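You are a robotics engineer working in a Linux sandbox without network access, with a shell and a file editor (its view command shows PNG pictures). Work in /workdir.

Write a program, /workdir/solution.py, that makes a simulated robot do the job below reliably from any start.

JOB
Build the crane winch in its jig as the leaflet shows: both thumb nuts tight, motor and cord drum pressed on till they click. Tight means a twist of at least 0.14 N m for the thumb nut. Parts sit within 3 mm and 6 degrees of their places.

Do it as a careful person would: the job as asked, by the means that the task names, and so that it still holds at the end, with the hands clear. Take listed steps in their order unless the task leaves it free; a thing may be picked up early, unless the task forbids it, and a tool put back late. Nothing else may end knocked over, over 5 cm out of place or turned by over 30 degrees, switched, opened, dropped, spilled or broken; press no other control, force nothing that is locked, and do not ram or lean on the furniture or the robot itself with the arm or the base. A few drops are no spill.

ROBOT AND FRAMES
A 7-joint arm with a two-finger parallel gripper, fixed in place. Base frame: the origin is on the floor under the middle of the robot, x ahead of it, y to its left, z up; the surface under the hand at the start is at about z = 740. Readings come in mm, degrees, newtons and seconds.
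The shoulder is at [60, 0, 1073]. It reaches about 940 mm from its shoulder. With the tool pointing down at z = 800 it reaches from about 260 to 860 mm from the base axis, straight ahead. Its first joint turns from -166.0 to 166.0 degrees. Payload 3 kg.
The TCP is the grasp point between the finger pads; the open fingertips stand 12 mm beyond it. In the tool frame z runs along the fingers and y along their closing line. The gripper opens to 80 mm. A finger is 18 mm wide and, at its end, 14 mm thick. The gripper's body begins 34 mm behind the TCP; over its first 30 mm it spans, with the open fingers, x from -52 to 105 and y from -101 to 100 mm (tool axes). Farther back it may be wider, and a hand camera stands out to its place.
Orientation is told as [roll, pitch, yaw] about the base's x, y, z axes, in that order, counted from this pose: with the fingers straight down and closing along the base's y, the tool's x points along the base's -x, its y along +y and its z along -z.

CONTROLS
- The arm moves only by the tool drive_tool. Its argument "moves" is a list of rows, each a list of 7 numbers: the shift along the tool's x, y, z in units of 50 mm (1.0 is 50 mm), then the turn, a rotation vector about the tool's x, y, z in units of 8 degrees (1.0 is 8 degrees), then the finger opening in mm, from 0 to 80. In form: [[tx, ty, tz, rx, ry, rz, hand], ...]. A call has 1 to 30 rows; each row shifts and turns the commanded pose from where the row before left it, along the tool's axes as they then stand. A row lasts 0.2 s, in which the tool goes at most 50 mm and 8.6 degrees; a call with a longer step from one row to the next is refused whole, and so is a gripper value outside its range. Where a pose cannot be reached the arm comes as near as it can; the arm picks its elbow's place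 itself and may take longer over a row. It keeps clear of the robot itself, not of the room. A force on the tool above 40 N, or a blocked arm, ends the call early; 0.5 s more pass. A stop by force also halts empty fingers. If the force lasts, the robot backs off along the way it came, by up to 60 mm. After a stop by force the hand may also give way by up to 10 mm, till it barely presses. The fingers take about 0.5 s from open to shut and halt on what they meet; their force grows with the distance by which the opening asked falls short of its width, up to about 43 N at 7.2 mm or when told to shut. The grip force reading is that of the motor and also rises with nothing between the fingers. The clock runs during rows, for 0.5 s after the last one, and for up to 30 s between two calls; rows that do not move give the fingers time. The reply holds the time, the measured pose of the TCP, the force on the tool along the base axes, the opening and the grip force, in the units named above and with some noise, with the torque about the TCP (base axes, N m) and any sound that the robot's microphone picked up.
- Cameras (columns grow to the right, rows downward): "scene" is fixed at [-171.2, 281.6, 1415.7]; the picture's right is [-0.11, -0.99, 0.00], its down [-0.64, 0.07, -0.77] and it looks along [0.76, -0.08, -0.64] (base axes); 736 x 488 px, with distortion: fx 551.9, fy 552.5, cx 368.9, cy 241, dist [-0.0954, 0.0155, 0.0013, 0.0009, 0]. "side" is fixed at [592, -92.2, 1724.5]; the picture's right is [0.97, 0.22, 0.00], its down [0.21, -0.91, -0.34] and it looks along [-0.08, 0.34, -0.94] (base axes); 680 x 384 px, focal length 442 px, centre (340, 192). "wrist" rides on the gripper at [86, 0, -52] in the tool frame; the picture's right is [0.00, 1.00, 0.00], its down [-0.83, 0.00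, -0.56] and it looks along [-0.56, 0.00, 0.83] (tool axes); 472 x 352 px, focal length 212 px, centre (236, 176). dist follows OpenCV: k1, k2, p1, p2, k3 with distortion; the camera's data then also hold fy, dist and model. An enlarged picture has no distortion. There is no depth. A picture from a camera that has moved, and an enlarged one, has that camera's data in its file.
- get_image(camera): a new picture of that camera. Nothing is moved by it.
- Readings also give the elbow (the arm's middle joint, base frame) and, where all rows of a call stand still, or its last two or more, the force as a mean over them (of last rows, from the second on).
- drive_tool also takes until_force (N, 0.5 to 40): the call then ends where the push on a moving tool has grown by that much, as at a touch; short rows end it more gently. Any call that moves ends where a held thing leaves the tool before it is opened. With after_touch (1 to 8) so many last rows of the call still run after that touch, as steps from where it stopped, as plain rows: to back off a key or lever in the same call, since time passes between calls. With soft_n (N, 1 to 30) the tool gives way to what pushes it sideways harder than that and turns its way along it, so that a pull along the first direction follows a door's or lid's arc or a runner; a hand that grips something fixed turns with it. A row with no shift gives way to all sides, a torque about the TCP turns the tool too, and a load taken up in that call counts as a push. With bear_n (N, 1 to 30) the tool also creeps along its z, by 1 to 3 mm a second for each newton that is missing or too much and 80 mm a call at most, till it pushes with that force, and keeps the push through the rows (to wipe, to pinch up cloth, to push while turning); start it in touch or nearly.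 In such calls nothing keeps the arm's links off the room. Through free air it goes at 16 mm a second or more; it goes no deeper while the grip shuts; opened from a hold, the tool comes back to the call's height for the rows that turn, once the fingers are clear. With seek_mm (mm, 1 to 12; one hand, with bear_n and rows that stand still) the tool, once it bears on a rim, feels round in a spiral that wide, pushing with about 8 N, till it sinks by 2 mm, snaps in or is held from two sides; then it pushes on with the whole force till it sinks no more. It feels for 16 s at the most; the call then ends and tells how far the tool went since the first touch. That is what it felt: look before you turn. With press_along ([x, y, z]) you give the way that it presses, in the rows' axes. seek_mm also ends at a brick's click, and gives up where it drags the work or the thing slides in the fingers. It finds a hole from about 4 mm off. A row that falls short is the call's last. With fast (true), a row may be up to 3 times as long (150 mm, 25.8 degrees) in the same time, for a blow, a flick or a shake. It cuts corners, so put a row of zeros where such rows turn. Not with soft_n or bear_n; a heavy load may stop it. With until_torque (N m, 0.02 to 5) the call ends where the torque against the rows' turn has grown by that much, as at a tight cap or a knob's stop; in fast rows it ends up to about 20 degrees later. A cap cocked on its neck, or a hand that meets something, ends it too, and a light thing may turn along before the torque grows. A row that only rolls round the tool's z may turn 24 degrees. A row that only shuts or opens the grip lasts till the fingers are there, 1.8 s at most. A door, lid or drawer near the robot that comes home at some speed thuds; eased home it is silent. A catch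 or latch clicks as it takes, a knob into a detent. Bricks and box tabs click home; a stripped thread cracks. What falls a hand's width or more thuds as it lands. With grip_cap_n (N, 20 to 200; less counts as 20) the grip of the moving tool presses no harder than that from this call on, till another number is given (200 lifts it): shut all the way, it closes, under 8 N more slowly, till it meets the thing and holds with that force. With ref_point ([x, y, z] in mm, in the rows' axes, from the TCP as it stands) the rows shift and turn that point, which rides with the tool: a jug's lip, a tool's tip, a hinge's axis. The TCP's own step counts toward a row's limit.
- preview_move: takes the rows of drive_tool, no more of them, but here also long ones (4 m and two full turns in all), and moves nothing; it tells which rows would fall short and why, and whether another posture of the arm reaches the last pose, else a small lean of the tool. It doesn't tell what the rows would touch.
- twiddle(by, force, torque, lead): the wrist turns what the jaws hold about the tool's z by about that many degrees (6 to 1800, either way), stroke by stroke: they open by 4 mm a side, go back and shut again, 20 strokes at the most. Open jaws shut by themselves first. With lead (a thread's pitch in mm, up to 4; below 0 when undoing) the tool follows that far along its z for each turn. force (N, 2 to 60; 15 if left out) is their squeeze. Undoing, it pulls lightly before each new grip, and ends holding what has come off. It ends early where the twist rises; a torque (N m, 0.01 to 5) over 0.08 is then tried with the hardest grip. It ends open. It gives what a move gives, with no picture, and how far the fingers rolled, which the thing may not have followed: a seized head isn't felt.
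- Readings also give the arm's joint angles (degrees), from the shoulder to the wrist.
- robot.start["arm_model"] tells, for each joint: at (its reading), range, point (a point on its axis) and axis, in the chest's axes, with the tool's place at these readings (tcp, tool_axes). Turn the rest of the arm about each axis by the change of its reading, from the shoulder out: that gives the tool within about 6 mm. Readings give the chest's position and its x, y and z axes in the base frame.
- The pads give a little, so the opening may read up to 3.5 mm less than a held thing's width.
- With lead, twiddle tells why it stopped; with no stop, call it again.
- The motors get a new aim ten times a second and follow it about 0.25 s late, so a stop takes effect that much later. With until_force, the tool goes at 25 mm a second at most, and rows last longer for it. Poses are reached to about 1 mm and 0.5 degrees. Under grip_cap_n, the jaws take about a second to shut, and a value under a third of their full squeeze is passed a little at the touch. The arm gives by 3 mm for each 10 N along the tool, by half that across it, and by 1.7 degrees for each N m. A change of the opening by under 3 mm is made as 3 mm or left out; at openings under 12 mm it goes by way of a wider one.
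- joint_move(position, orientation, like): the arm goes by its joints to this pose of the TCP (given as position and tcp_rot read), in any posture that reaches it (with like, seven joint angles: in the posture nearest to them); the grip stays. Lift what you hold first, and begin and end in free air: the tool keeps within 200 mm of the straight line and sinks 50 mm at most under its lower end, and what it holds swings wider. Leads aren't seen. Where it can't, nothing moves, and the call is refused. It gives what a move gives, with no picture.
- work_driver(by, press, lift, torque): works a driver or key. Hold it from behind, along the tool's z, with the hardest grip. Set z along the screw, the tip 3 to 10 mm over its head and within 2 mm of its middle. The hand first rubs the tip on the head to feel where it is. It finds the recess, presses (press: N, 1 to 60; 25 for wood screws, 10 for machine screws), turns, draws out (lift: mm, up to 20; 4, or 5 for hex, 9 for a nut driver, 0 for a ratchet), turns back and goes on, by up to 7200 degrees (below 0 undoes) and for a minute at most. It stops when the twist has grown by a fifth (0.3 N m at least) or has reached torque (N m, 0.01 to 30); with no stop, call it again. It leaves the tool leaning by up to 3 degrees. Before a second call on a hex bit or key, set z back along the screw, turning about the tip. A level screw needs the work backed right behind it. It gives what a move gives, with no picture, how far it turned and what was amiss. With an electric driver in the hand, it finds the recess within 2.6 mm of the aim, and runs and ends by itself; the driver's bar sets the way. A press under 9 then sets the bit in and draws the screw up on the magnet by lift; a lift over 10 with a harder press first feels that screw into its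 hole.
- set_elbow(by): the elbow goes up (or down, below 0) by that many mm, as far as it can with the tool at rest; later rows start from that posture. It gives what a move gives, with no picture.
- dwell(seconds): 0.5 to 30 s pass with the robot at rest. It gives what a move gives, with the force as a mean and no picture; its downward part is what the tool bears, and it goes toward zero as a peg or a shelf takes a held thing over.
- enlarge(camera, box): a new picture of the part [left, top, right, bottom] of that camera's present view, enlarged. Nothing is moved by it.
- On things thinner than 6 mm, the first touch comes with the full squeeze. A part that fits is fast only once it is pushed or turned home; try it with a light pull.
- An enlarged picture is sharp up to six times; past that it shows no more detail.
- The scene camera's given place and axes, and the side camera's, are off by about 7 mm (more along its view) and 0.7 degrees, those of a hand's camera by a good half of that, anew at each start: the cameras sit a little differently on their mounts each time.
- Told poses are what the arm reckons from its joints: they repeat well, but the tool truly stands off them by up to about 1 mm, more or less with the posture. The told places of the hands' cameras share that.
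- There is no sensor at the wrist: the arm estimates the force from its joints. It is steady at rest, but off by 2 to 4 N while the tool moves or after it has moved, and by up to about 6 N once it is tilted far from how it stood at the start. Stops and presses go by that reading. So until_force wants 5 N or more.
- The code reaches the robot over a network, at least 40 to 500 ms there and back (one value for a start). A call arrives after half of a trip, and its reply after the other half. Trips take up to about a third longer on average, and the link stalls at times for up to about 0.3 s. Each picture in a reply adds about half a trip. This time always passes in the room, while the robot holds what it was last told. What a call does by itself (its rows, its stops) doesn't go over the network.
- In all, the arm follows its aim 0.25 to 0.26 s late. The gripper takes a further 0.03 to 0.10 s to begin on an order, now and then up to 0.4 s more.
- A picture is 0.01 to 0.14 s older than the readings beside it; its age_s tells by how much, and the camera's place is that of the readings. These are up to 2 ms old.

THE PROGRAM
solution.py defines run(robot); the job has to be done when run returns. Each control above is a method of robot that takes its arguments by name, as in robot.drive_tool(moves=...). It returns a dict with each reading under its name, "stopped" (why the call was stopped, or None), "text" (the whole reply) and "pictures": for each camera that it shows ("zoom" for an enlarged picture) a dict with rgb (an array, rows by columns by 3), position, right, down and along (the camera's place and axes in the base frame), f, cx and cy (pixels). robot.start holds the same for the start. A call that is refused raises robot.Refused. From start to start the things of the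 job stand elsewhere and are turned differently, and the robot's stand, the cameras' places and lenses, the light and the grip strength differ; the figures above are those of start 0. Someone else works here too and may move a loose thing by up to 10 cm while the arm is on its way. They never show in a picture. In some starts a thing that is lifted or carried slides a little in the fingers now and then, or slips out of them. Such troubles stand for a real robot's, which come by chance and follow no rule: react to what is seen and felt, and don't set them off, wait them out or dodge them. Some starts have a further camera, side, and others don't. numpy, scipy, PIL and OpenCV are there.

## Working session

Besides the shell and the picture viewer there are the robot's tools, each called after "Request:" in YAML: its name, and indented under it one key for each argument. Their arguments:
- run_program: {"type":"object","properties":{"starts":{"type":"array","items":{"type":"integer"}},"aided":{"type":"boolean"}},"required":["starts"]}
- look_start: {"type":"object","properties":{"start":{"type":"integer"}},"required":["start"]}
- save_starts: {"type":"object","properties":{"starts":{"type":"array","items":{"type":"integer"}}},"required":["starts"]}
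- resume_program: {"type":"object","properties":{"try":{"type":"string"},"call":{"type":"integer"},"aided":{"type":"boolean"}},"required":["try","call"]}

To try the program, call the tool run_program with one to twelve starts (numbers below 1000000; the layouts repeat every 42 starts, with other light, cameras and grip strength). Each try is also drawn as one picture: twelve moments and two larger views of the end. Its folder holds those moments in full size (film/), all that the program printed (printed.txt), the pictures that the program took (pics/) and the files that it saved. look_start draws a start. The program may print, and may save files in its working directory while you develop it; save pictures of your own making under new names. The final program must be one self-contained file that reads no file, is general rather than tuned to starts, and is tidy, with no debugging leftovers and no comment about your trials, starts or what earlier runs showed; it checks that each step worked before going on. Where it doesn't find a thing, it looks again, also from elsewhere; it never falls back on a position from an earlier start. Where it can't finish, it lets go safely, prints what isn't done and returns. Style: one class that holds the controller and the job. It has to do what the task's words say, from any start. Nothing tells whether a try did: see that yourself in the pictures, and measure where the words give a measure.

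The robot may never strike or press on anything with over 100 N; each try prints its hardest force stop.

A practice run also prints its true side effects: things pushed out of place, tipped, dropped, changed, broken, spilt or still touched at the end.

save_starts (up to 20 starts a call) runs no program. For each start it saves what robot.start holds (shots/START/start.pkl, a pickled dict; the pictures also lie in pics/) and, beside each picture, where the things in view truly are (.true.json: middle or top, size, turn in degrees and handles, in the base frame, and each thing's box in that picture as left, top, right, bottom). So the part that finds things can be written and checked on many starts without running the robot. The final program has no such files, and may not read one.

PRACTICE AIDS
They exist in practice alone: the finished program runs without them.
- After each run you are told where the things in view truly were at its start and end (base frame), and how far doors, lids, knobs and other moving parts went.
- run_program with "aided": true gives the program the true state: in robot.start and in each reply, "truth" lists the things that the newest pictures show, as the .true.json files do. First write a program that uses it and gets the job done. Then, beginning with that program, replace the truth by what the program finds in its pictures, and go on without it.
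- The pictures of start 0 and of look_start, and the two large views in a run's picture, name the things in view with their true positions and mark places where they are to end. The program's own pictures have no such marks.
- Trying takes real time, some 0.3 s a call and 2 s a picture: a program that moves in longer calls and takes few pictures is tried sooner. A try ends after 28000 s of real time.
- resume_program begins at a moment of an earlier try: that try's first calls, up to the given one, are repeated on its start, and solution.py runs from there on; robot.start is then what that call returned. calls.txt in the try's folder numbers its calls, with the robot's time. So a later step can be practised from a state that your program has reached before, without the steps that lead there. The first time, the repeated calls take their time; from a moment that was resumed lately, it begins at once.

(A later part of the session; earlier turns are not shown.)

```bash
cd /workdir; cat src/d_vision.py src/e_survey.py
```

```text
    # ------------------------------------------------------------------ pictures

    def picture(self, points=None):
        """A wrist picture, enlarged about these points where some are given."""
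        low, size = np.zeros(2), VIEW * 1.0
        if points is not None:
            seen = apply(inv(self.hand @ MOUNT @ self.mount_error), points)
            uv = np.clip(VIEW / 2 + FOCUS * seen[:, :2] / np.maximum(seen[:, 2:], 10), 0, VIEW)
            size = VIEW * np.clip(((np.ptp(uv, axis=0) + 30) / VIEW).max(), 1 / 5, 1)
            low = np.clip((uv.min(0) + uv.max(0) - size) / 2, 0, VIEW - size)
        reply = self.robot.enlarge(camera="wrist", box=[float(v) for v in (*low, *(low + size))])
        return self.develop(reply["pictures"]["zoom"])

    def develop(self, shot):
        camera = np.eye(4)
        camera[:3, :3] = Rotation.from_matrix(np.c_[shot["right"], shot["down"], shot["along"]]).as_matrix()
        camera[:3, 3] = shot["position"]
        image = cv2.GaussianBlur(shot["rgb"].astype(np.float32), (0, 0), 0.8)
        return Picture(camera, shot["f"], np.array([shot["cx"], shot["cy"]]) - 0.5, image, self.hand, self.width)

    def project(self, picture, points):
        seen = apply(inv(picture.camera @ self.mount_error), points)
        return picture.centre + picture.f * seen[:, :2] / np.maximum(seen[:, 2:], 1)

    # ------------------------------------------------------------------ spotting things by colour

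    def labels(self, picture, blanked=()):
        """For each pixel the number of the nearest colour; 255 on the fingers and on blanked things."""
        log = np.log(picture.image + 4)
        tint = np.dstack([log[..., 0] - log[..., 1], log[..., 2] - log[..., 1], log.mean(2)])
        mat = np.array([*MAT_TINT, 0])
        for reach in (0.14, 0.08):
            near = norm(tint[..., :2] - mat[:2], axis=2) < reach
            if near.sum() > 500:
                mat = np.median(tint[near], axis=0)
        gaps = [(((tint - mat - colour) * (1, 1, 0.2)) ** 2).sum(2) for colour in COLOURS.values()]
        labels = np.argmin(gaps, axis=0).astype(np.uint8)
        blanks = [self.points_of(name) for name in blanked]
        if picture.width is not None:
            blanks += [apply(picture.hand, outline([box], 5)[0]) for box in fingers(picture.width, 4)]
        for points in blanks:
            hull = cv2.convexHull(np.clip(self.project(picture, points), -1e4, 1e4).astype(np.int32))
            cv2.fillConvexPoly(labels, hull, 255)
            cv2.polylines(labels, [hull], True, 255, 3)
        return labels

    def chart(self, picture, labels, plane, cell=2.0, cells=500):
        """The labels as they lie in a plane, in a square of cells about the plane's origin."""
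        ticks = (np.arange(cells) - cells / 2) * cell
        points = np.stack([*np.meshgrid(ticks, ticks), np.zeros((cells, cells))], -1).reshape(-1, 3)
        uv = np.clip(self.project(picture, apply(plane, points)), -10, 1e4).astype(np.float32)
        return cv2.remap(labels, uv.reshape(cells, cells, 2), None, cv2.INTER_NEAREST, borderValue=255)

    @staticmethod
    def mat_in(chart):
        """The largest patch of the mat's colour."""
        patches = cv2.morphologyEx((chart == 0).astype(np.uint8), cv2.MORPH_OPEN, np.ones((3, 3)))
        count, numbers, stats, _ = cv2.connectedComponentsWithStats(patches, connectivity=4)
        return numbers == 1 + stats[1:, cv2.CC_STAT_AREA].argmax() if count > 1 else patches > 0

    def spots(self, name, picture, blanked=()):
        """Places where a patch of the thing's colour and size lies on the mat, as (score, pose)."""
        length, breadth, height = LOOKS[name]
        chart = self.chart(picture, self.labels(picture, blanked), raised(self.floor, height))
        match = np.float32(chart == list(COLOURS).index(PAINT.get(name, "grey")))
        inner = match - 0.5 * np.float32(chart == 0)
        outer = np.float32(chart == 0) + 0.6 * np.float32(chart == 255) - match
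        gap = 2 + height / 2
        x, y = np.meshgrid(*[2.0 * np.arange(-(length + 30) // 2, (length + 30) // 2 + 1)] * 2)
        yaws = np.arange(0, 180, 4) if length > breadth else [0]
        scores = []
        for yaw in np.radians(yaws):
            u, v = x * np.cos(yaw) + y * np.sin(yaw), y * np.cos(yaw) - x * np.sin(yaw)
            out = np.maximum(abs(u) - length, abs(v) - breadth) if length > breadth else np.hypot(x, y) - length
            body, border = np.float32(out < 0), np.float32((out > gap) & (out < gap + 8))
            scores.append(cv2.filter2D(inner, -1, body / body.sum()) + cv2.filter2D(outer, -1, border / border.sum()))
        best, turn, found = np.max(scores, axis=0), np.argmax(scores, axis=0), []
        while len(found) < 4 and best.max() > 1.15:
            row, column = np.unravel_index(best.argmax(), best.shape)
            place = frame(2 * column - len(best), 2 * row - len(best), 0, yaws[turn[row, column]])
            found.append((float(best.max()), self.floor @ place))
            cv2.circle(best, (int(column), int(row)), int(length * 0.6 + 4), 0, -1)
        return found

    # ------------------------------------------------------------------ measuring things by their edges

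    def edges(self, picture, body, others, pivot):
        """The body's visible edge points: pixels, normals, and how they move with the pivot."""
        camera = picture.camera @ self.mount_error
        eye, points, ahead = camera[:3, 3], [], []
        for shape, pose in body:
            step = 5 * norm(pose[:3, 3] - eye) / picture.f
            p, along = outline(shape, step, apply(inv(pose), eye))
            points.append(apply(pose, p))
            ahead.append(apply(pose, p + 0.01 * along))
        points, ahead = np.vstack(points), np.vstack(ahead)
        uv = self.project(picture, points)
        tangent = self.project(picture, ahead) - uv
        seen = apply(inv(camera), points)
        scale = picture.f / np.maximum(seen[:, 2], 1)
        size = np.array(picture.image.shape[1::-1])
        keep = (uv > 4).all(1) & (uv < size - 5).all(1) & (norm(tangent, axis=1) > 0.0025 * scale)
        screens = [(*b, -0.05) for b in body] + [(*o, 0.7) for o in others]
        for shape, pose, grow in screens + [(fingers(picture.width, 0 if self.held else 1.5), picture.hand, 0.5)]:
            keep[keep] = ~hidden(shape, apply(inv(pose), eye), apply(inv(pose), points[keep]), grow)
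        points, uv, tangent, seen, scale = (a[keep] for a in (points, uv, tangent, seen, scale))
        normal = tangent[:, ::-1] * (-1, 1) / norm(tangent, axis=1, keepdims=True)
        flow = scale[:, None, None] * np.dstack([np.tile(np.eye(2), (len(uv), 1, 1)), -seen[:, :2] / seen[:, 2:]])
        local = flow @ camera[:3, :3].T @ pivot[:3, :3]
        slope = np.dstack([local, np.radians(np.cross(apply(inv(pivot), points)[:, None], local))])
        return uv, normal, slope, scale

    @staticmethod
    def edge_maps(image):
        """How clearly each pixel lies on an edge, for eight directions of the edge's normal."""
        gx, gy = (cv2.Sobel(image, -1, *order, scale=1 / 8) for order in ((1, 0), (0, 1)))
        xx, xy, yy = (gx * gx).sum(2), (gx * gy).sum(2), (gy * gy).sum(2)
        maps = []
        for a in np.arange(8) * np.pi / 8:
            power = np.float32(xx * np.cos(a) ** 2 + xy * np.sin(2 * a) + yy * np.sin(a) ** 2)
            maps.append(power / (power + 25) * (power / (xx + yy + 1e-3)) ** 3)
        return maps

    def hunt(self, picture, uv, normal, slope, spread):
        """The shift within the spread that lays most edge points on edges, by annealed sampling."""
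        chosen = self.random.permutation(len(uv))[:350]
        uv, normal, slope = uv[chosen], normal[chosen], slope[chosen] * spread
        way, maps = octant(normal), self.edge_maps(picture.image)
        travel = np.sqrt((slope ** 2).sum(1).mean(0))
        tries = self.random.normal(size=(3000, 6))
        for blur in np.geomspace(max(travel.max() / 6, 1), 1, 5):
            field = np.array([cv2.GaussianBlur(m, (0, 0), blur) for m in maps])
            last = np.array(field.shape)[:0:-1, None] - 1
            at = np.clip(np.rint(uv[..., None] + slope @ tries.T), 0, last).astype(np.int16)
            scores = field[way[:, None], at[:, 1], at[:, 0]].mean(0) * (1 - 0.004 * (tries ** 2).sum(1))
            best = tries[np.argsort(-scores)[:100]]
            jitter = np.minimum(1.2 * blur / np.maximum(travel, 1e-6), 0.7)
            tries = np.vstack([best, np.repeat(best, 14, 0) + jitter * self.random.normal(size=(1400, 6))])
        return best[0] * spread

    @staticmethod
    def nearest_edges(image, uv, normal, reach):
        """For each point the offset along its normal to the likeliest edge, and that edge's clarity."""
        steps = np.arange(-np.ceil(reach) - 2, np.ceil(reach) + 2.1, 0.5)
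        profile = 0
        for aside in (-1.5, 0, 1.5):
            at = (uv + aside * normal[:, ::-1] * (1, -1))[:, None] + steps[:, None] * normal[:, None]
            profile += cv2.remap(image, np.float32(at), None, cv2.INTER_CUBIC, borderMode=cv2.BORDER_REPLICATE)
        slope = norm(profile[:, 2:] - profile[:, :-2], axis=2) / 3
        left, middle, right, steps = slope[:, :-2], slope[:, 1:-1], slope[:, 2:], steps[2:-2]
        merit = (middle > left) * (middle >= right) * np.sqrt(middle) * np.exp(-(steps / reach) ** 2)
        at = np.arange(len(uv)), merit.argmax(1)
        offset = steps[at[1]] + 0.25 * (left - right)[at] / np.minimum((left - 2 * middle + right)[at], -1e-6)
        return np.where(merit[at] > 0, offset, 0), (merit[at] > 0) * middle[at] ** 2 / (middle[at] ** 2 + 25)

    def fit(self, body, pictures, spread, pivot, others=()):
        """Lays a body, a list of (shape, pose), on its edges in the pictures.

        It may shift along and turn about the pivot's axes by about the spread.
        Returns the motion and the share of its edges that were found.
        """
        spread = np.maximum(spread, 1e-4)
        shift, motion, support = np.zeros(6), np.eye(4), 0.0
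        for reach in (None, 3, 3, 2, 1.5):
            moved = [(shape, motion @ pose) for shape, pose in body]
            views = [(p, *self.edges(p, moved, others, motion @ pivot)) for p in pictures]
            views = [view for view in views if len(view[1]) >= 12]
            if not views:
                return np.eye(4), 0.0
            if reach is None:
                shift = self.hunt(*views[-1][:4], spread)
            else:
                rows = [(np.einsum("ni,nij->nj", normal, slope), min(1, 30 / len(uv)) / (0.09 + (0.12 * scale) ** 2),
                         *self.nearest_edges(p.image, uv, normal, reach)) for p, uv, normal, slope, scale in views]
                slope, trust, offset, clarity = map(np.concatenate, zip(*rows))
                step = np.zeros(6)
                for _ in range(6):
                    agree = clarity / (1 + ((offset - slope @ step) / (0.5 * reach)) ** 2) ** 2
                    weighted = slope.T * trust * agree
                    step = np.linalg.solve(weighted @ slope + np.diag(spread ** -2),
                                           weighted @ offset - shift / spread ** 2)
                shift = shift + step
                support = float((clarity * (np.abs(offset - slope @ step) < 1)).mean())
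            motion = pivot @ twist(shift) @ inv(pivot)
        return motion, support

    # ------------------------------------------------------------------ finding things

    def overview(self, x, y=-215, yaw=90):
        """A wide picture from high over the near side of the mat."""
        view = self.floor @ frame(x, y, 270, yaw) @ lean(8)
        while self.strain(view) > 1 and y < -100:
            y += 20
            view = self.floor @ frame(x, y, 270, yaw) @ lean(8)
        self.travel(view)
        return self.picture()

    def find_jig(self):
        """Finds the mat in the scene picture, then the jig on it; the jig gives the floor's frame."""
        scene = self.develop(self.robot.start["pictures"]["scene"])._replace(width=None)
        rows, columns = np.nonzero(self.mat_in(self.chart(scene, self.labels(scene), self.floor, 10, 300)))
        middle = frame(10 * columns.mean() - 1500, 10 * rows.mean() - 1500) if len(rows) else frame(600)
        for aside in (0, 25, -25, 50, -50, 80, -80):
            heading = self.azimuth(middle) + aside
            self.floor = frame(*SHOULDER[:2], TABLE, heading) @ frame(570, yaw=-90)
            picture = self.overview(0, -190)
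            for _, pose in self.spots("jig", picture):
                if abs(wrap(yaw_of(pose) - yaw_of(self.floor))) > 90:
                    pose = pose @ frame(yaw=180)
                motion, support = self.fit([(SHAPES["jig"], pose)], [picture], (6, 6, 0, 0, 0, 3), pose)
                if support > 0.5:
                    self.floor = self.pose["jig"] = motion @ pose
                    return
        raise RuntimeError("the jig was not found")

    def find_leaflet(self, pictures):
        """Finds the line at which the leaflet stands on the mat, and notes its leaning face."""
        charts = [self.chart(picture, self.labels(picture), self.floor) for picture in pictures]
        mat = np.any([self.mat_in(chart) for chart in charts], axis=0)
        paper = np.any([chart == list(COLOURS).index("grey") for chart in charts], axis=0) & ~mat
        rows, columns = np.nonzero(mat[:-3] & paper[3:])
        x, y = 2.0 * columns - 500, 2.0 * rows - 497
        lines = product(np.linspace(-0.4, 0.4, 81), range(70, 290, 2))
        slope, start = max(lines, key=lambda line: (np.abs(y - line[0] * x - line[1]) < 3).sum())
        x = np.arange(-400, 400, 10)
        behind = np.clip((slope * x + start + 520) / 2, 0, 499).astype(int)
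        x = x[~cv2.erode(np.uint8(mat), np.ones((5, 9)))[behind, (x + 500) // 2].astype(bool)]
        face = [(a, slope * a + start + z * LEAFLET_SLOPE, z) for a in x for z in range(0, 280, 10)]
        self.leaflet = apply(self.floor, np.reshape(face, (-1, 3)))

    def take_stock(self, pictures):
        """Notes the rough places of the loose things that the pictures show, and returns their names."""
        seen = []
        for name in LOOKS:
            if name in ("jig", self.held, *self.built):
                continue
            blanked = [n for n in self.pose if n in ("jig", "tray", *self.on_tray, *self.built) and name != "tray"]
            spots = sorted((s for p in pictures for s in self.spots(name, p, blanked)), key=lambda s: -s[0])
            if name == NUTS[1] and NUTS[0] in seen:
                spots = [s for s in spots if norm(s[1][:2, 3] - self.pose[NUTS[0]][:2, 3]) > 18]
            if spots and spots[0][0] > 1.4:
                self.note(name, spots[0][1])
                seen.append(name)
        return seen

    def note(self, name, pose):
        if name == "tray" and abs(wrap(yaw_of(pose) - yaw_of(self.floor))) > 90:
            pose = pose @ frame(yaw=180)
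< truncated lines 249-261 >
...= 80
        self.drive(raised(self.aim, 40), rest=0)
        sights = []
        for yaw, pitch in ((0, 15), (45, 0), (90, 10), (135, 0), (180, 15)):
            self.travel(self.floor @ frame(yaw=yaw) @ frame(10 + 2 * pitch, 0, 115) @ lean(pitch))
            picture = self.picture(self.points_of("jig"))
            motion, support = self.fit([(SHAPES["jig"], self.floor)], [picture], (6, 6, 5, 0.6, 0.6, 1), self.floor)
            if support > 0.5:
                sights.append((picture.camera, motion @ self.floor))
        if len(sights) < 3:
            raise RuntimeError("the jig could not be measured")
        marks = np.array(list(product((-80, 80), (-80, 80), (10,))))

        def misses(v):
            jig = frame(v[6], v[7], level, v[8])
            gaps = [apply(camera @ twist(v) @ inv(camera) @ seen, marks) - apply(jig, marks) for camera, seen in sights]
            return np.r_[np.ravel(gaps), v[:3] / 10, v[3:6]]

        v = least_squares(misses, np.r_[np.zeros(6), self.floor[:2, 3], yaw_of(self.floor)], loss="soft_l1").x
        self.mount_error = twist(v)
        self.floor = self.pose["jig"] = frame(v[6], v[7], level, v[8])

    def survey(self):
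        self.find_jig()
        pictures = [self.overview(x) for x in (-170, 190)]
        self.find_leaflet(pictures)
        self.calibrate()
        self.find_leaflet(pictures)
        self.take_stock(pictures)

    def search(self, name):
        """Looks for a thing by its colour, first about its noted place. Tells whether it was seen."""
        wanted = "tray" if name in self.on_tray else name
        views = [(-170, -215), (190, -215), (0, -215), (-280, -120), (280, -120), (0, -330)]
        if wanted in self.pose:
            views.insert(0, apply(inv(self.floor), self.pose[wanted][:3, 3])[:2] - (0, 110))
        self.opening = 80
        return any(wanted in self.take_stock([self.overview(x, min(y, -100))]) for x, y in views)

    # ------------------------------------------------------------------ finding a part in any attitude

    def look_at(self, points, pitch, shunned=()):
        """A picture of the points, with about that pitch and with a yaw well away from the shunned ones."""
        self.unwind()
        options = []
        for yaw, leaning in product(range(0, 360, 20), (0, 15, 30, 40)):
            hand = frame(*points.mean(0), yaw) @ lean(leaning) @ frame(*-apply(MOUNT, (0, 0, 250)))
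            alike = sum(max(100 - abs(wrap(yaw - other)), 0) / 10 for other in shunned)
            options.append((abs(leaning - pitch) / 8 + alike, hand, 80))
        cost, *choice = self.cheapest(options, 25)
        if cost < 100:
            self.opening = 80
            self.travel(choice[0])
        return self.picture(points)

    @staticmethod
    def shrunk(picture, point, grain):
        """The picture with so many pixels to the mm at that point; teeth and ribs melt into plain rims."""
        k = min(grain * norm(picture.camera[:3, 3] - point) / picture.f, 1)
        image = cv2.resize(cv2.GaussianBlur(picture.image, (0, 0), 0.7 / k), None, fx=k, fy=k)
        return picture._replace(f=picture.f * k, centre=(picture.centre + 0.5) * k - 0.5, image=image)

    def clues(self, name, picture):
        """Maps of what speaks for a lost part: the edges that no known thing explains, and its colour."""
        maps = np.array(self.edge_maps(picture.image))
        uv, normal, _, _ = self.edges(picture, self.scenery(self.pose, shapes=TOOTHLESS), [], np.eye(4))
        for at, along, way in zip(uv, normal[:, ::-1] * (3, -3), octant(normal)):
            for k in (way - 1, way, way + 1):
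                cv2.line(maps[k % 8], np.int32(np.rint(at + along)), np.int32(np.rint(at - along)), 0.15, 2)
        colour = np.float32(self.labels(picture) == list(COLOURS).index(PAINT.get(name, "grey")))
        return [cv2.GaussianBlur(m, (0, 0), 1.2) - 0.25 for m in maps] + [0.3 * (colour - cv2.blur(colour, (70, 70)))]

    def streaks(self, picture):
        """The map of what speaks for a lost shaft: the thin pale streaks that no known thing explains."""
        rise = cv2.morphologyEx(picture.image[..., 2], cv2.MORPH_TOPHAT, np.ones((8, 8)))
        known = self.scenery(self.pose, ["case"], TOOTHLESS)
        for at in self.edges(picture, known, self.scenery(["case"]), np.eye(4))[0]:
            cv2.circle(rise, np.int32(np.rint(at)), 3, 9, -1)
        for x in STUDS:
            ends = self.project(picture, apply(self.pose["case"], [(x, 0, 33), (x, 0, 46)]))
            cv2.line(rise, *np.int32(np.rint(ends)), 9, 11)
        return [0.87 * rise ** 2 / (rise ** 2 + 300)]

    def probes(self, name, picture, pose, others):
        """Where a part at this pose bears on the maps: the map, the pixel from the part's middle, and the weight."""
        middle = self.project(picture, apply(pose, [MIDDLES[name]]))
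        if name not in SHAFTS:
            uv, normal, _, _ = self.edges(picture, [(TOOTHLESS[name], pose)], others, pose)
            uv, count = uv - middle, len(uv)
            return np.r_[octant(normal), [8] * count], np.r_[uv, 0.7 * uv], np.ones(2 * count) / (count + 15)
        half, eye = MIDDLES[name][2], picture.camera[:3, 3]
        along = np.r_[np.arange(1 - half, half), np.outer((-1, 1), np.arange(2, 14) + half).ravel()]
        points = apply(raised(pose, 1), np.outer(along + half, (0, 0, 1)))
        for shape, at in others:
            seen = ~hidden(shape, apply(inv(at), eye), apply(inv(at), points), -0.3)
            along, points = along[seen], points[seen]
        inside = np.abs(along) < half
        return 0 * along, self.project(picture, points) - middle, np.where(inside, 1, -half / 16) / (inside.sum() + 8)

    def match(self, name, views, poses, shifts, others=()):
        """Moves each pose by the shift that suits the clues best. Returns (score, pose), the best first."""
        twins = [apply(self.pose[other], MIDDLES[name]) for other in self.pose if SHAPES[other] == SHAPES[name]]
        occupants, occupied, found = KDTree(np.vstack([self.leaflet, *twins])[:, :2]), {}, []
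        for pose in poses:
            places = apply(pose, MIDDLES[name]) + shifts
            key = tuple(places[0].round(1))
            if key not in occupied:
                occupied[key] = occupants.query(places[:, :2])[0] < 7
            sunk = shifts[:, 2] + self.altitude(name, pose) < -3
            scores = 0.0075 * pose[2, 2] * (name not in REVERSIBLE) - 1.0 * (sunk | occupied[key])
            for picture, maps in views:
                layer, uv, weight = self.probes(name, picture, pose, others)
                at = np.rint(np.clip(self.project(picture, places), 0, picture.image.shape[1::-1]) + 200).astype(int)
                pixels, back = np.unique(at @ (1, maps.shape[2]), return_inverse=True)
                probes = (np.c_[layer, np.rint(uv[:, ::-1])] @ maps.strides // maps.itemsize).astype(int)
                scores += (maps.take(pixels[:, None] + probes, mode="clip") @ weight)[back] / len(views)
            found.append((scores.max(), frame(*shifts[scores.argmax()]) @ pose))
        return sorted(found, key=lambda f: -f[0])

    def recognise(self, name, pictures, point, reach, height):
        """Tries a part in all attitudes in a block about the point; where it has a height, refines the best."""
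        grain, centred = 0.75 if name in PLATES else 1.5, frame(*-MIDDLES[name])
        views = [(p, np.pad(self.streaks(p) if name in SHAFTS else self.clues(name, p), ((0,), (200,), (200,))))
                 for p in (self.shrunk(picture, point, grain) for picture in pictures)]
        poses = [frame(*point) @ attitude @ centred for attitude in attitudes(name)]
        if not height:
            poses = [raised(pose, max(-self.altitude(name, pose), 0)) for pose in poses]
        found = self.match(name, views, poses, grid(reach, height, 2 / grain))
        others = self.scenery(self.near(point), shapes=TOOTHLESS)
        for count, tries, angle in ((20, 0, 0), (8, 12, 4), (4, 12, 2)) if height else ():
            turns = [np.zeros(3), *self.random.normal(0, angle * grain, (tries, 3))]
            poses = [pose @ inv(centred) @ twist([0, 0, 0, *turn]) @ centred
                     for _, pose in found[:count] for turn in turns]
            found = self.match(name, views, poses, grid(4 - angle / 2, 6 - angle, 1 / grain), others)
        return found

    def standing(self, name, pictures, point):
        """A standing shaft mirrors what is round it and makes no streak, so it is sought by its edges."""
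        seat, slot = self.seat(name), self.pose["tray"] @ TRAY_SLOTS[name]
        stands = [(seat, 1, pictures), (raised(seat, 8.6), 2, pictures), (slot, 1, pictures)]
        if not self.solid([np.r_[point[:2], self.floor[2, 3] + 3]]):
            stands.append((frame(*point[:2], self.floor[2, 3]), 4, [p._replace(image=2 * p.image) for p in pictures]))
        for pose, slack, views in stands:
            if norm(pose[:2, 3] - point[:2]) < 30:
                motion, support = self.fit([(SHAPES[name], pose)], views, (slack, slack, 0.7, 1.5, 1.5, 0), pose,
                                           self.scenery(self.near(point)))
                if support > 0.48:
                    yield support, motion @ pose

    def bedded(self, middle):
        """The middle of a lying shaft, set on the surface that is just under it."""
        for point in middle - np.outer(np.arange(-1, 4, 0.2), (0, 0, 1)):
            if point[2] < self.floor[2, 3] or self.solid([point]):
                return point + (0, 0, 2.1)
        return middle

    def dot_seen(self, picture, motor):
        """Above zero where the motor's red dot is seen in its place, below zero where it is missing there."""
        dot = apply(motor, [MOTOR_DOT])
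        ray = picture.camera[:3, 3] - dot[0]
        dot_colour, bare_colour = (np.log(cv2.getRectSubPix(picture.image, (5, 5), tuple(uv)).mean((0, 1)) + 4)
                                   for uv in self.project(picture, np.r_[dot, dot - 8 * motor[:3, 2]]))
        return max(-motor[:3, 1] @ ray / norm(ray) - 0.15, 0) * ((dot_colour - bare_colour) @ (1, -1, 0) - 0.25)

    def refine(self, name, pictures, pose):
        """Fits a part's edges. Returns the share that was found, less a toll for floating or sinking, and the pose."""
        centred = pose @ frame(*MIDDLES[name])
        spread, others = np.repeat((0.7, 90 / SIZES[name]), 3), self.scenery(self.near(centred[:3, 3]))
        pictures = [self.shrunk(picture, centred[:3, 3], 2.2) for picture in pictures]
        motion, support = self.fit([(TOOTHLESS[name], pose)], pictures, spread, centred, others)
        points = apply(motion @ pose, CLOUDS[name])
        gaps = [self.altitude(name, motion @ pose), *(distance(s, apply(inv(at), points)) for s, at in others)]
        return support - 0.05 * np.clip(abs(min(gaps)) - 1, 0, 3), motion @ pose

    def inspect(self, name, point, again=2):
        """Views a spot from three sides, anew if the part lies aside. Returns how clearly it is seen, and its pose."""
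        size, points = SIZES[name], self.obstacles()
        around = points[norm(points[:, :2] - point[:2], axis=1) < 35, 2]
        height = min(around.max(initial=self.floor[2, 3]) - self.floor[2, 3] + min(size, 40), 84) / 2
        point = np.r_[point[:2], self.floor[2, 3] + height]
        pictures, yaws = [], []
        for _ in range(3):
            pictures.append(self.look_at(point + grid(1, 1, 1) * (size / 2 + 10, size / 2 + 10, height), 0, yaws))
            yaws.append(yaw_of(self.hand))
        score, pose = self.recognise(name, pictures, point, 16, height)[0]
        if name in SHAFTS:
            score, pose = max([(score, pose), *self.standing(name, pictures, point)], key=lambda found: found[0])
        else:
            support, pose = max((self.refine(name, pictures, start) for start in (pose, pose @ LIKENESSES[name])),
                                key=lambda found: found[0])
            score += support / 2
        middle = apply(pose, MIDDLES[name])
        if again and score > (0.4 if name in SHAFTS else 0.3) and norm((middle - point)[:2]) > 12:
            return self.inspect(name, middle, again - 1)
        if name == "motor":
            pose = max(pose, pose @ frame(yaw=180), key=lambda motor: sum(self.dot_seen(p, motor) for p in pictures))
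        tilt, heading = tilt_of(pose), frame(yaw=np.degrees(np.arctan2(pose[1, 2], pose[0, 2])))
        spin = yaw_of(inv(heading @ lean(tilt)) @ pose) * (name in KEYED)
        # A lying motor rolls square between the pads.
        if name == "motor" and tilt > 70 and abs(wrap(4 * spin)) / 4 < 16:
            spin = 90 * round(spin / 90)
        if name in REVERSIBLE and tilt > 90:
            tilt, heading = 180 - tilt, heading @ frame(yaw=180)
        if abs(wrap(4 * tilt)) / 4 < max((280 if name in SHAFTS else 150) / size, 1.5):
            tilt = 90 * round(tilt / 90)
        if name in SHAFTS and tilt == 90:
            middle = self.bedded(middle)
        return score, frame(*middle) @ heading @ lean(tilt) @ frame(yaw=spin) @ frame(*-MIDDLES[name])

    def comb(self, name):
        """Combs the mat for a part that may lie in any attitude, beginning where it was last."""
        self.astray.add(name)
        self.on_tray = [part for part in self.on_tray if part != name]
        last = apply(self.pose.pop(name, self.floor), MIDDLES[name])
        cells = [apply(self.floor, (x, y, 15)) for x in range(-325, 326, 130) for y in (-200, -70, 60, 170)]
        cells = [np.r_[last[:2], cells[0][2]], *sorted(cells, key=lambda cell: norm(cell - last))]
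        reach = 60 + 0.4 * SIZES[name]
        least = 0.05 if name in PLATES else 0.45 if name in SHAFTS else 0.17
        best, inspected = self.inspect(name, last), [last]
        for count, (pitch, cell) in enumerate(product((30, 15), cells)):
            if best[0] > max(0.54 - 0.02 * count, 0.44) or (best[0] > 0.44 and norm(best[1][:2, 3] - last[:2]) < 5):
                break
            picture = self.look_at(cell + grid(reach, 0, reach), pitch, [yaw_of(self.hand)] * (pitch < 30))
            guesses, allowed = self.recognise(name, [picture], cell, 68, 0), len(inspected) + 2
            for score, pose in guesses[:40]:
                point = apply(pose, MIDDLES[name])
                fresh = all(norm((point - other)[:2]) > 12 for other in inspected)
                likely = score > least and norm((point - SHOULDER)[:2]) > 200
                if fresh and likely and best[0] < 0.54 and len(inspected) < allowed:
                    best = max(best, self.inspect(name, point), key=lambda found: found[0])
                    inspected.append(point)
        if best[0] < (0.44 if name in SHAFTS + PLATES else 0.36):
            raise LookupError(f"the {name} was not found")
        self.pose[name] = best[1]
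        if name != "case" and self.entered(name, best[1]):
            self.pose[name] = raised(self.seat(name), best[1][2, 3] - self.seat(name)[2, 3])
```

```bash
cd /workdir; cat src/f_handle.py src/h_job.py
```

```text
    # ------------------------------------------------------------------ choosing a grip

    def seat(self, name):
        return self.pose["jig" if name == "case" else "case"] @ SEATS[name][0]

    def cheapest(self, options, comfort, name=None):
        """Of the options (cost, hand, opening, ...) the one that costs least with strain and crowding added."""
        wrist = self.wrist(self.hand)
        options = [(cost + self.strain(hand) + self.strain(raised(hand, 40)) / 2 + abs(self.wrist(hand) - wrist) / 300,
                    hand, *more) for cost, hand, *more in options]
        best, points = (np.inf,), self.obstacles(name)
        for cost, hand, opening, *more in sorted(options, key=lambda option: option[0]):
            if cost >= best[0]:
                break
            gap = self.clearance(hand, opening, points)
            cost += (max(comfort - gap, 0) / 4) ** 2 + 100 * max(min(comfort / 3, 1.5) - gap, 0)
            if cost < best[0] and not self.blocked(hand, opening, name):
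                best = (cost, hand, opening, *more)
        return best

    def choose_seating(self, name, in_hand, width):
        """The cost and the part's pose for the best way to seat a part that is held so."""
        seat, options = self.seat(name), []
        if tilt_of(in_hand) < (70 if name in SLENDER else 42) and not (name == "motor" and width > 17):
            for yaw in (0,) if name in KEYED else ANY_YAW:
                pose = seat if name in KEYED else seat @ frame(yaw=yaw + yaw_of(in_hand))
                options.append((0.5 * np.cos(np.radians(yaw)) ** 2, pose @ inv(in_hand), width + 6, pose))
        best = self.cheapest(options, 5, name)
        return best[0], best[-1]

    @staticmethod
    def righting(name, in_hand, flat=False):
        """The pitched hand that sets a held part on a table at the origin, as upright or flat as there is room for."""
        load, slant = apply(in_hand, CLOUDS[name]), np.degrees(np.arctan2(-in_hand[0, 2], in_hand[2, 2]))
        for pitch in np.linspace(np.clip(slant - flat * np.copysign(90, slant), -45, 66), 0, 30):
            lowest = apply(lean(pitch), np.r_[load, [(-9, 0, -12), (9, 0, -12)]])[:, 2].min()
            if apply(lean(pitch), CORNERS)[:, 2].min() > lowest + 3:
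                break
        return frame(*-apply(lean(pitch), load).mean(0)[:2], -lowest) @ lean(pitch)

    def upright_grips(self, name):
        """Grips for a part that stands upright, as (cost, the part's pose, the hand's pose, width)."""
        for grip in GRIPS[name]:
            for yaw, pitch in product(grip.yaws, (0, 10, -10, 20, 30, 40)):
                hold = frame(grip.x, 0, grip.z + 9 * abs(np.sin(np.radians(pitch))), yaw) @ lean(pitch) @ frame(z=12)
                cost = grip.cost + 1.5 * bool(pitch) + (pitch / 20) ** 2
                yield cost, self.pose[name], self.pose[name] @ hold, grip.width

    @staticmethod
    def reaching(depth, pitch):
        """The pitched hand whose pads take the origin and reach so far below it."""
        slope = np.sin(np.radians(pitch))
        return frame(z=9 * abs(slope) * (1 - abs(slope)) - depth) @ lean(pitch) @ frame(-9 * slope, 0, 12)

    def tumbled_grips(self, name):
        """The same as upright_grips, for a part in any attitude."""
        ends = [self.pose[name]] + [self.pose[name] @ frame(*2 * MIDDLES[name]) @ lean(180)] * (name in REVERSIBLE)
        for pose, grip in product(ends, TUMBLED_GRIPS[name]):
            for point in (pose @ frame(grip.x, 0, grip.z, yaw) for yaw in grip.yaws):
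                slant, roll = np.degrees(np.arctan2(point[2, 0], point[2, 2])), abs(point[2, 1])
                pitches = {*PITCH_RANGE, -12, 0, 15, 30, np.clip(-slant, *PITCH_RANGE)} if roll < 0.35 else ()
                for pitch, depth in product(pitches, (12, 8, 5.5, 3, 1.7)):
                    hand = point @ lean(slant) @ self.reaching(depth, pitch)
                    if not (self.blocked(hand, grip.width + 5, name, 5) or self.blocked(hand, grip.width + 10, None)):
                        cost = 16 + grip.cost - depth / 2 + 20 * roll + (pitch / 30) ** 2 + ((pitch + slant) / 40) ** 2
                        yield cost, pose, hand, grip.width

    def repeats(self, hand):
        """The cost of a grasp for being like those that have been tried in vain."""
        offs = [inv(other) @ hand for other in self.tried]
        return 6 * sum(norm(off[:3, 3]) < 10 and abs(off[1, 1]) > 0.92 and off[2, 2] > 0.94 for off in offs)

    def choose_grip(self, name):
        """The hand's pose, its opening and the width held, for the best grip on a resting part."""
        kinds = [(self.upright_grips, 0, (16, 9))] * int(tilt_of(self.pose[name]) < 1)
        for grips, lift, plays in kinds + [(self.tumbled_grips, 2.5, (12, 5))]:
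            options, seatings = [], {}
            for cost, pose, hand, width in grips(name):
                in_hand = inv(hand) @ pose
                if distance(PALM, apply(in_hand, CLOUDS[name])) < 3:
                    continue
                key = (width, *np.round(in_hand[:3, 0 if name in KEYED else 2:], 1).ravel())
                if key not in seatings:
                    left = tilt_of(self.righting(name, in_hand) @ in_hand)
                    via_table = 60 + left / 2 + 20 * (left > 3 and name in SHAFTS) if lift else np.inf
                    seatings[key] = min(self.choose_seating(name, in_hand, width)[0], via_table)
                cost += seatings[key] + self.repeats(hand)
                options += [(cost + extra, raised(hand, lift), width + play, width, hand, pose)
                            for extra, play in enumerate(plays)]
            cost, *choice = self.cheapest(options, 10, name)
            if cost < (250 if lift else 100):
                _, opening, width, hand, self.pose[name] = choice
                return hand, opening, width
        self.fish_out(name)
        raise RuntimeError(f"the {name} lies where it cannot be gripped well")

    def fish_out(self, name):
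        """Takes hold of a part however it comes, so that it can be set down in the open."""
        middle, options = apply(self.pose[name], MIDDLES[name]), []
        for yaw, pitch, aside in product(ANY_YAW, (*PITCH_RANGE, 0, 25), np.linspace(-21, 21, 61)):
            for depth in (7, 3, 1.7):
                hand = frame(*middle, yaw_of(self.floor) + yaw) @ frame(aside) @ self.reaching(depth, pitch)
                cloud = apply(inv(hand), self.points_of(name))
                across = cloud[(np.abs(cloud[:, 0]) < 9) & (cloud[:, 2] > -12), 1]
                share = len(across) / len(cloud)
                if share < 0.25 or np.ptp(across) > 70 or distance(PALM, cloud) < 3:
                    break
                hand, opening = hand @ frame(y=(across.min() + across.max()) / 2), np.ptp(across) + 5
                if not self.blocked(hand, opening, name, opening):
                    cost = opening / 4 + abs(aside) / 2 - 2 * depth - 30 * share + (pitch / 12) ** 2
                    options.append((cost + self.repeats(hand), raised(hand, 2.5), opening))
                    break
        cost, *choice = self.cheapest(options, 1.8, name)
        if cost < 70:
            hand, self.opening = choice
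            self.travel(raised(hand, 40))
            self.drive(raised(hand, 15), step=8)
            self.settle(hand[:3, 3], np.zeros(3), 0.4)
            if self.reach_down(name, raised(self.aim, -17.5)):
                self.pinch(name)
            # A shaft that does not turn flat between the pads is wedged, and would take the case along.
            if self.opening == 0 and self.width > 1.5 and not (name in SHAFTS and 7 < self.width < 30):
                self.take(name, inv(self.hand) @ self.pose[name])
                self.drive(raised(self.aim, 12), step=4)
                if "case" in self.built and "case" in self.near(middle) and not self.seated("case", 1):
                    self.touch(raised(self.aim, -12))
                    self.withdraw()

    # ------------------------------------------------------------------ picking up and putting down

    def locate(self, name, slack):
        """Measures an upright thing that rests within some mm of its noted place."""
        if name in self.on_tray and slack > 2:
            group, pose = ["tray", *self.on_tray], self.pose["tray"]
            picture = self.picture(self.points_of("tray"))
            motion, support = self.fit(self.scenery(group), [picture], (slack, slack, 0.7, 0, 0, slack / 2), pose)
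            if support < 0.3:
                raise RuntimeError("the tray is not where it was")
            self.note("tray", motion @ pose)
        if name in self.on_tray or name in self.astray:
            slack = 1
        pose, fits = self.pose[name], []
        picture = self.picture(self.points_of(name))
        others = self.scenery(["tray", *self.on_tray] if name in self.on_tray else self.built, but=[name])
        for turn in (0, 180) if name in PLATES and slack > 2 else (0,):
            start = pose @ frame(yaw=turn)
            spread = (slack, slack, 0.4 if name in SHAFTS else 1, 0, 0, 2 * slack if name in KEYED else 5)
            motion, support = self.fit([(SHAPES[name], start)], [picture], spread, start, others)
            fits.append((support, motion @ start))
        support, pose = max(fits, key=lambda f: f[0])
        stray_plate = name in PLATES and name in self.astray
        if support > (0.48 if stray_plate else 0.3):
            self.pose[name] = pose
        elif stray_plate or name not in self.astray:
            raise RuntimeError(f"the {name} is not where it was")

    def approach(self, name):
        """Brings the open hand over a part and measures it there. Returns the hand's pose and the width to hold."""
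        for count in range(4):
            grasp, self.opening, width = self.choose_grip(name)
            above = raised(grasp, self.points_of(name)[:, 2].max() + 40 - grasp[2, 3])
            if count and (np.abs(untwist(inv(above) @ self.hand)) < 12).all():
                break
            self.travel(above)
            if tilt_of(self.pose[name]) > 1:
                break
            self.locate(name, 5)
        if norm(above[:2, 3] - self.hand[:2, 3]) > 25:
            self.tried.append(grasp)
            raise RuntimeError(f"the hand does not get over the {name}")
        return grasp, width

    def pick(self, name):
        """Closes the fingers on a part where it rests."""
        grasp, width = self.approach(name)
        hold = inv(self.pose[name]) @ grasp
        self.drive(raised(grasp, 20), step=15, rest=0)
        if not self.reach_down(name, grasp):
            raise RuntimeError(f"the fingers met something beside the {name}")
        if tilt_of(self.pose[name]) < 1:
            self.locate(name, 1)
            self.settle((self.pose[name] @ hold)[:3, 3], np.zeros(3), 0.9)
        self.pinch(name)
        if not max(width - 4, 1.5) < self.width < width + 4:
            raise RuntimeError(f"the fingers missed the {name}")
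        centring = frame(y=-(inv(self.hand) @ self.pose[name] @ hold)[1, 3])
        self.take(name, centring @ inv(self.hand) @ self.pose[name])
        if name in SHAFTS and 1 < tilt_of(self.pose[name]) % 90 < 89:
            raise RuntimeError(f"the {name} lies askew in the fingers")

    def reach_down(self, name, grasp):
        """Lowers the open fingers, feeling their way where a shaft lies in a gap. Tells whether they got down."""
        self.tried.append(grasp)
        self.touch(grasp, force=10, step=4)
        if self.hand[2, 3] > grasp[2, 3] + 2.5 and name in SHAFTS and tilt_of(self.pose[name]) > 1:
            self.feel_about()
        return self.hand[2, 3] < grasp[2, 3] + 2.5

    def pinch(self, name):
        """Shuts the fingers; for a lying shaft their tips first feel for what it lies on."""
        deeper = raised(self.aim, -2.2)
        if name in SHAFTS and tilt_of(self.pose[name]) > 1 and self.blocked(deeper, self.opening, name):
            self.touch(deeper, step=0.6)
        self.set_fingers(0)

    def take(self, name, in_hand):
        self.held, self.grip_width, self.clicked = name, self.width, False
        self.taken = self.in_hand = in_hand
        self.on_tray = [part for part in self.on_tray if part != name]
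        self.astray.add(name)

    def holds(self):
        return self.width > self.grip_width - 2.2

    def check_hold(self, picture):
        """Measures how the part lies in the fingers."""
        best, taken = 0.0, self.taken
        for poor, handicap, sunk, spread in SHAFT_HOLDS if self.held in SHAFTS else HOLDS:
            if best < poor:
                pose = picture.hand @ taken @ frame(z=-sunk)
                pivot = picture.hand @ taken @ frame(*inv(taken)[:3, 3], -yaw_of(taken))
                motion, support = self.fit([(SHAPES[self.held], pose)], [picture], spread, pivot)
                if support > max(best + handicap, 0.35):
                    best, self.in_hand = support - handicap, inv(picture.hand) @ motion @ pose
                    self.taken = self.in_hand if handicap else taken

    def withdraw(self):
        """Lets go, and takes the hand up and away."""
        if self.held:
            self.pose[self.held], self.held = self.hand @ self.in_hand, None
        if self.opening == 0:
            self.set_fingers(self.width + 9)
        self.drive(raised(self.aim, 45), step=15)

    def put_down(self):
        """Stands the held part on a free spot of the mat. If a shaft cannot be stood, lays it for a better grip."""
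        points, options = self.obstacles(), []
        room = SIZES[self.held] / 2 + 50
        spots = [apply(self.floor, (x, y, 0)) for x in range(-280, 281, 35) for y in range(-150, 71, 30)]
        spots.sort(key=lambda spot: max(room - norm((points - spot)[:, :2], axis=1).min(), 0)
                   + abs(norm((spot - SHOULDER)[:2]) - 520) / 15 + norm(spot - self.hand[:3, 3]) / 30)
        flat = self.held in SHAFTS and tilt_of(self.righting(self.held, self.in_hand) @ self.in_hand) > 3
        setting = raised(self.righting(self.held, self.in_hand, flat), 3)
        for (rank, spot), yaw in product(enumerate(spots[:4]), ANY_YAW):
            hand = frame(*spot, yaw) @ setting
            load = hand @ self.in_hand
            cost = rank / 3 + max(30 - distance(SHAPES[self.held], apply(inv(load), points)), 0)
            if flat:
                heading = np.degrees(np.arctan2(load[1, 2], load[0, 2]))
                regrips = [[(0, frame(*spot, heading + error + end) @ frame(-10, 0, 20) @ lean(PITCH_RANGE[0]), 16)
                            for end in (0, 180)] for error in (-15, 15)]
                cost += sum(min(self.cheapest(ends, 20)[0], 30) for ends in regrips)
            options.append((cost, hand, self.width + 9))
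        cost, *choice = self.cheapest(options, 15)
        self.drive(raised(self.aim, 25), step=8, rest=0)
        if cost < np.inf and self.travel(raised(choice[0], 25)):
            for force in (6, 9, 12):
                if self.hand[2, 3] > choice[0][2, 3] + 2:
                    self.touch(raised(choice[0], -15), force=force, step=2)

    # ------------------------------------------------------------------ the job

    def free_hand(self):
        """Sets down what the fingers still hold and withdraws."""
        if self.held and self.width > 1.5:
            self.grip_width = self.width
            with suppress(RuntimeError):
                self.put_down()
        self.withdraw()

    def mount(self, name):
        """Does one step of the leaflet. After a mishap it looks for the part and goes on from where that is."""
        self.tried = []
        for mishaps in range(16):
            self.unwind()
            unsure = mishaps or name not in self.pose
            if unsure and (name in self.astray or mishaps > 2 or not self.search(name)):
                self.comb(name)
            entered = name in self.astray and self.entered(name, self.pose[name])
            if entered and name not in NUTS and self.pose[name][2, 3] < self.seat(name)[2, 3] + 1.8:
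                return
            try:
                if not (entered and name in NUTS):
                    self.pick(name)
                    self.insert(name)
                    self.withdraw()
                if name in NUTS:
                    self.tighten(name)
                if self.seated(name):
                    return
                raise RuntimeError(f"the {name} is not seen in its place")
            except RuntimeError as mishap:
                print(f"Trying again: {mishap}.")
                self.free_hand()
        raise LookupError(f"no way was found to mount the {name}")

    def review(self, names):
        """Makes sure that parts have not left their places."""
        self.look_at(self.points_of("case"), 0)
        for name in names:
            if not self.seated(name):
                self.built.remove(name)
                raise LookupError(f"the {name} has left its place")

    def build(self):
        try:
            self.survey()
            for name in SEATS:
                self.mount(name)
                self.built.append(name)
                if name in REVIEWS:
                    self.review(REVIEWS[name])
        except (LookupError, RuntimeError, ValueError, self.robot.Refused) as trouble:
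            print(f"Stopped: {trouble}.")
            self.free_hand()
        missing = [name for name in SEATS if name not in self.built]
        print(f"Not done: {', '.join(missing)}." if missing else "The winch is built.")
```

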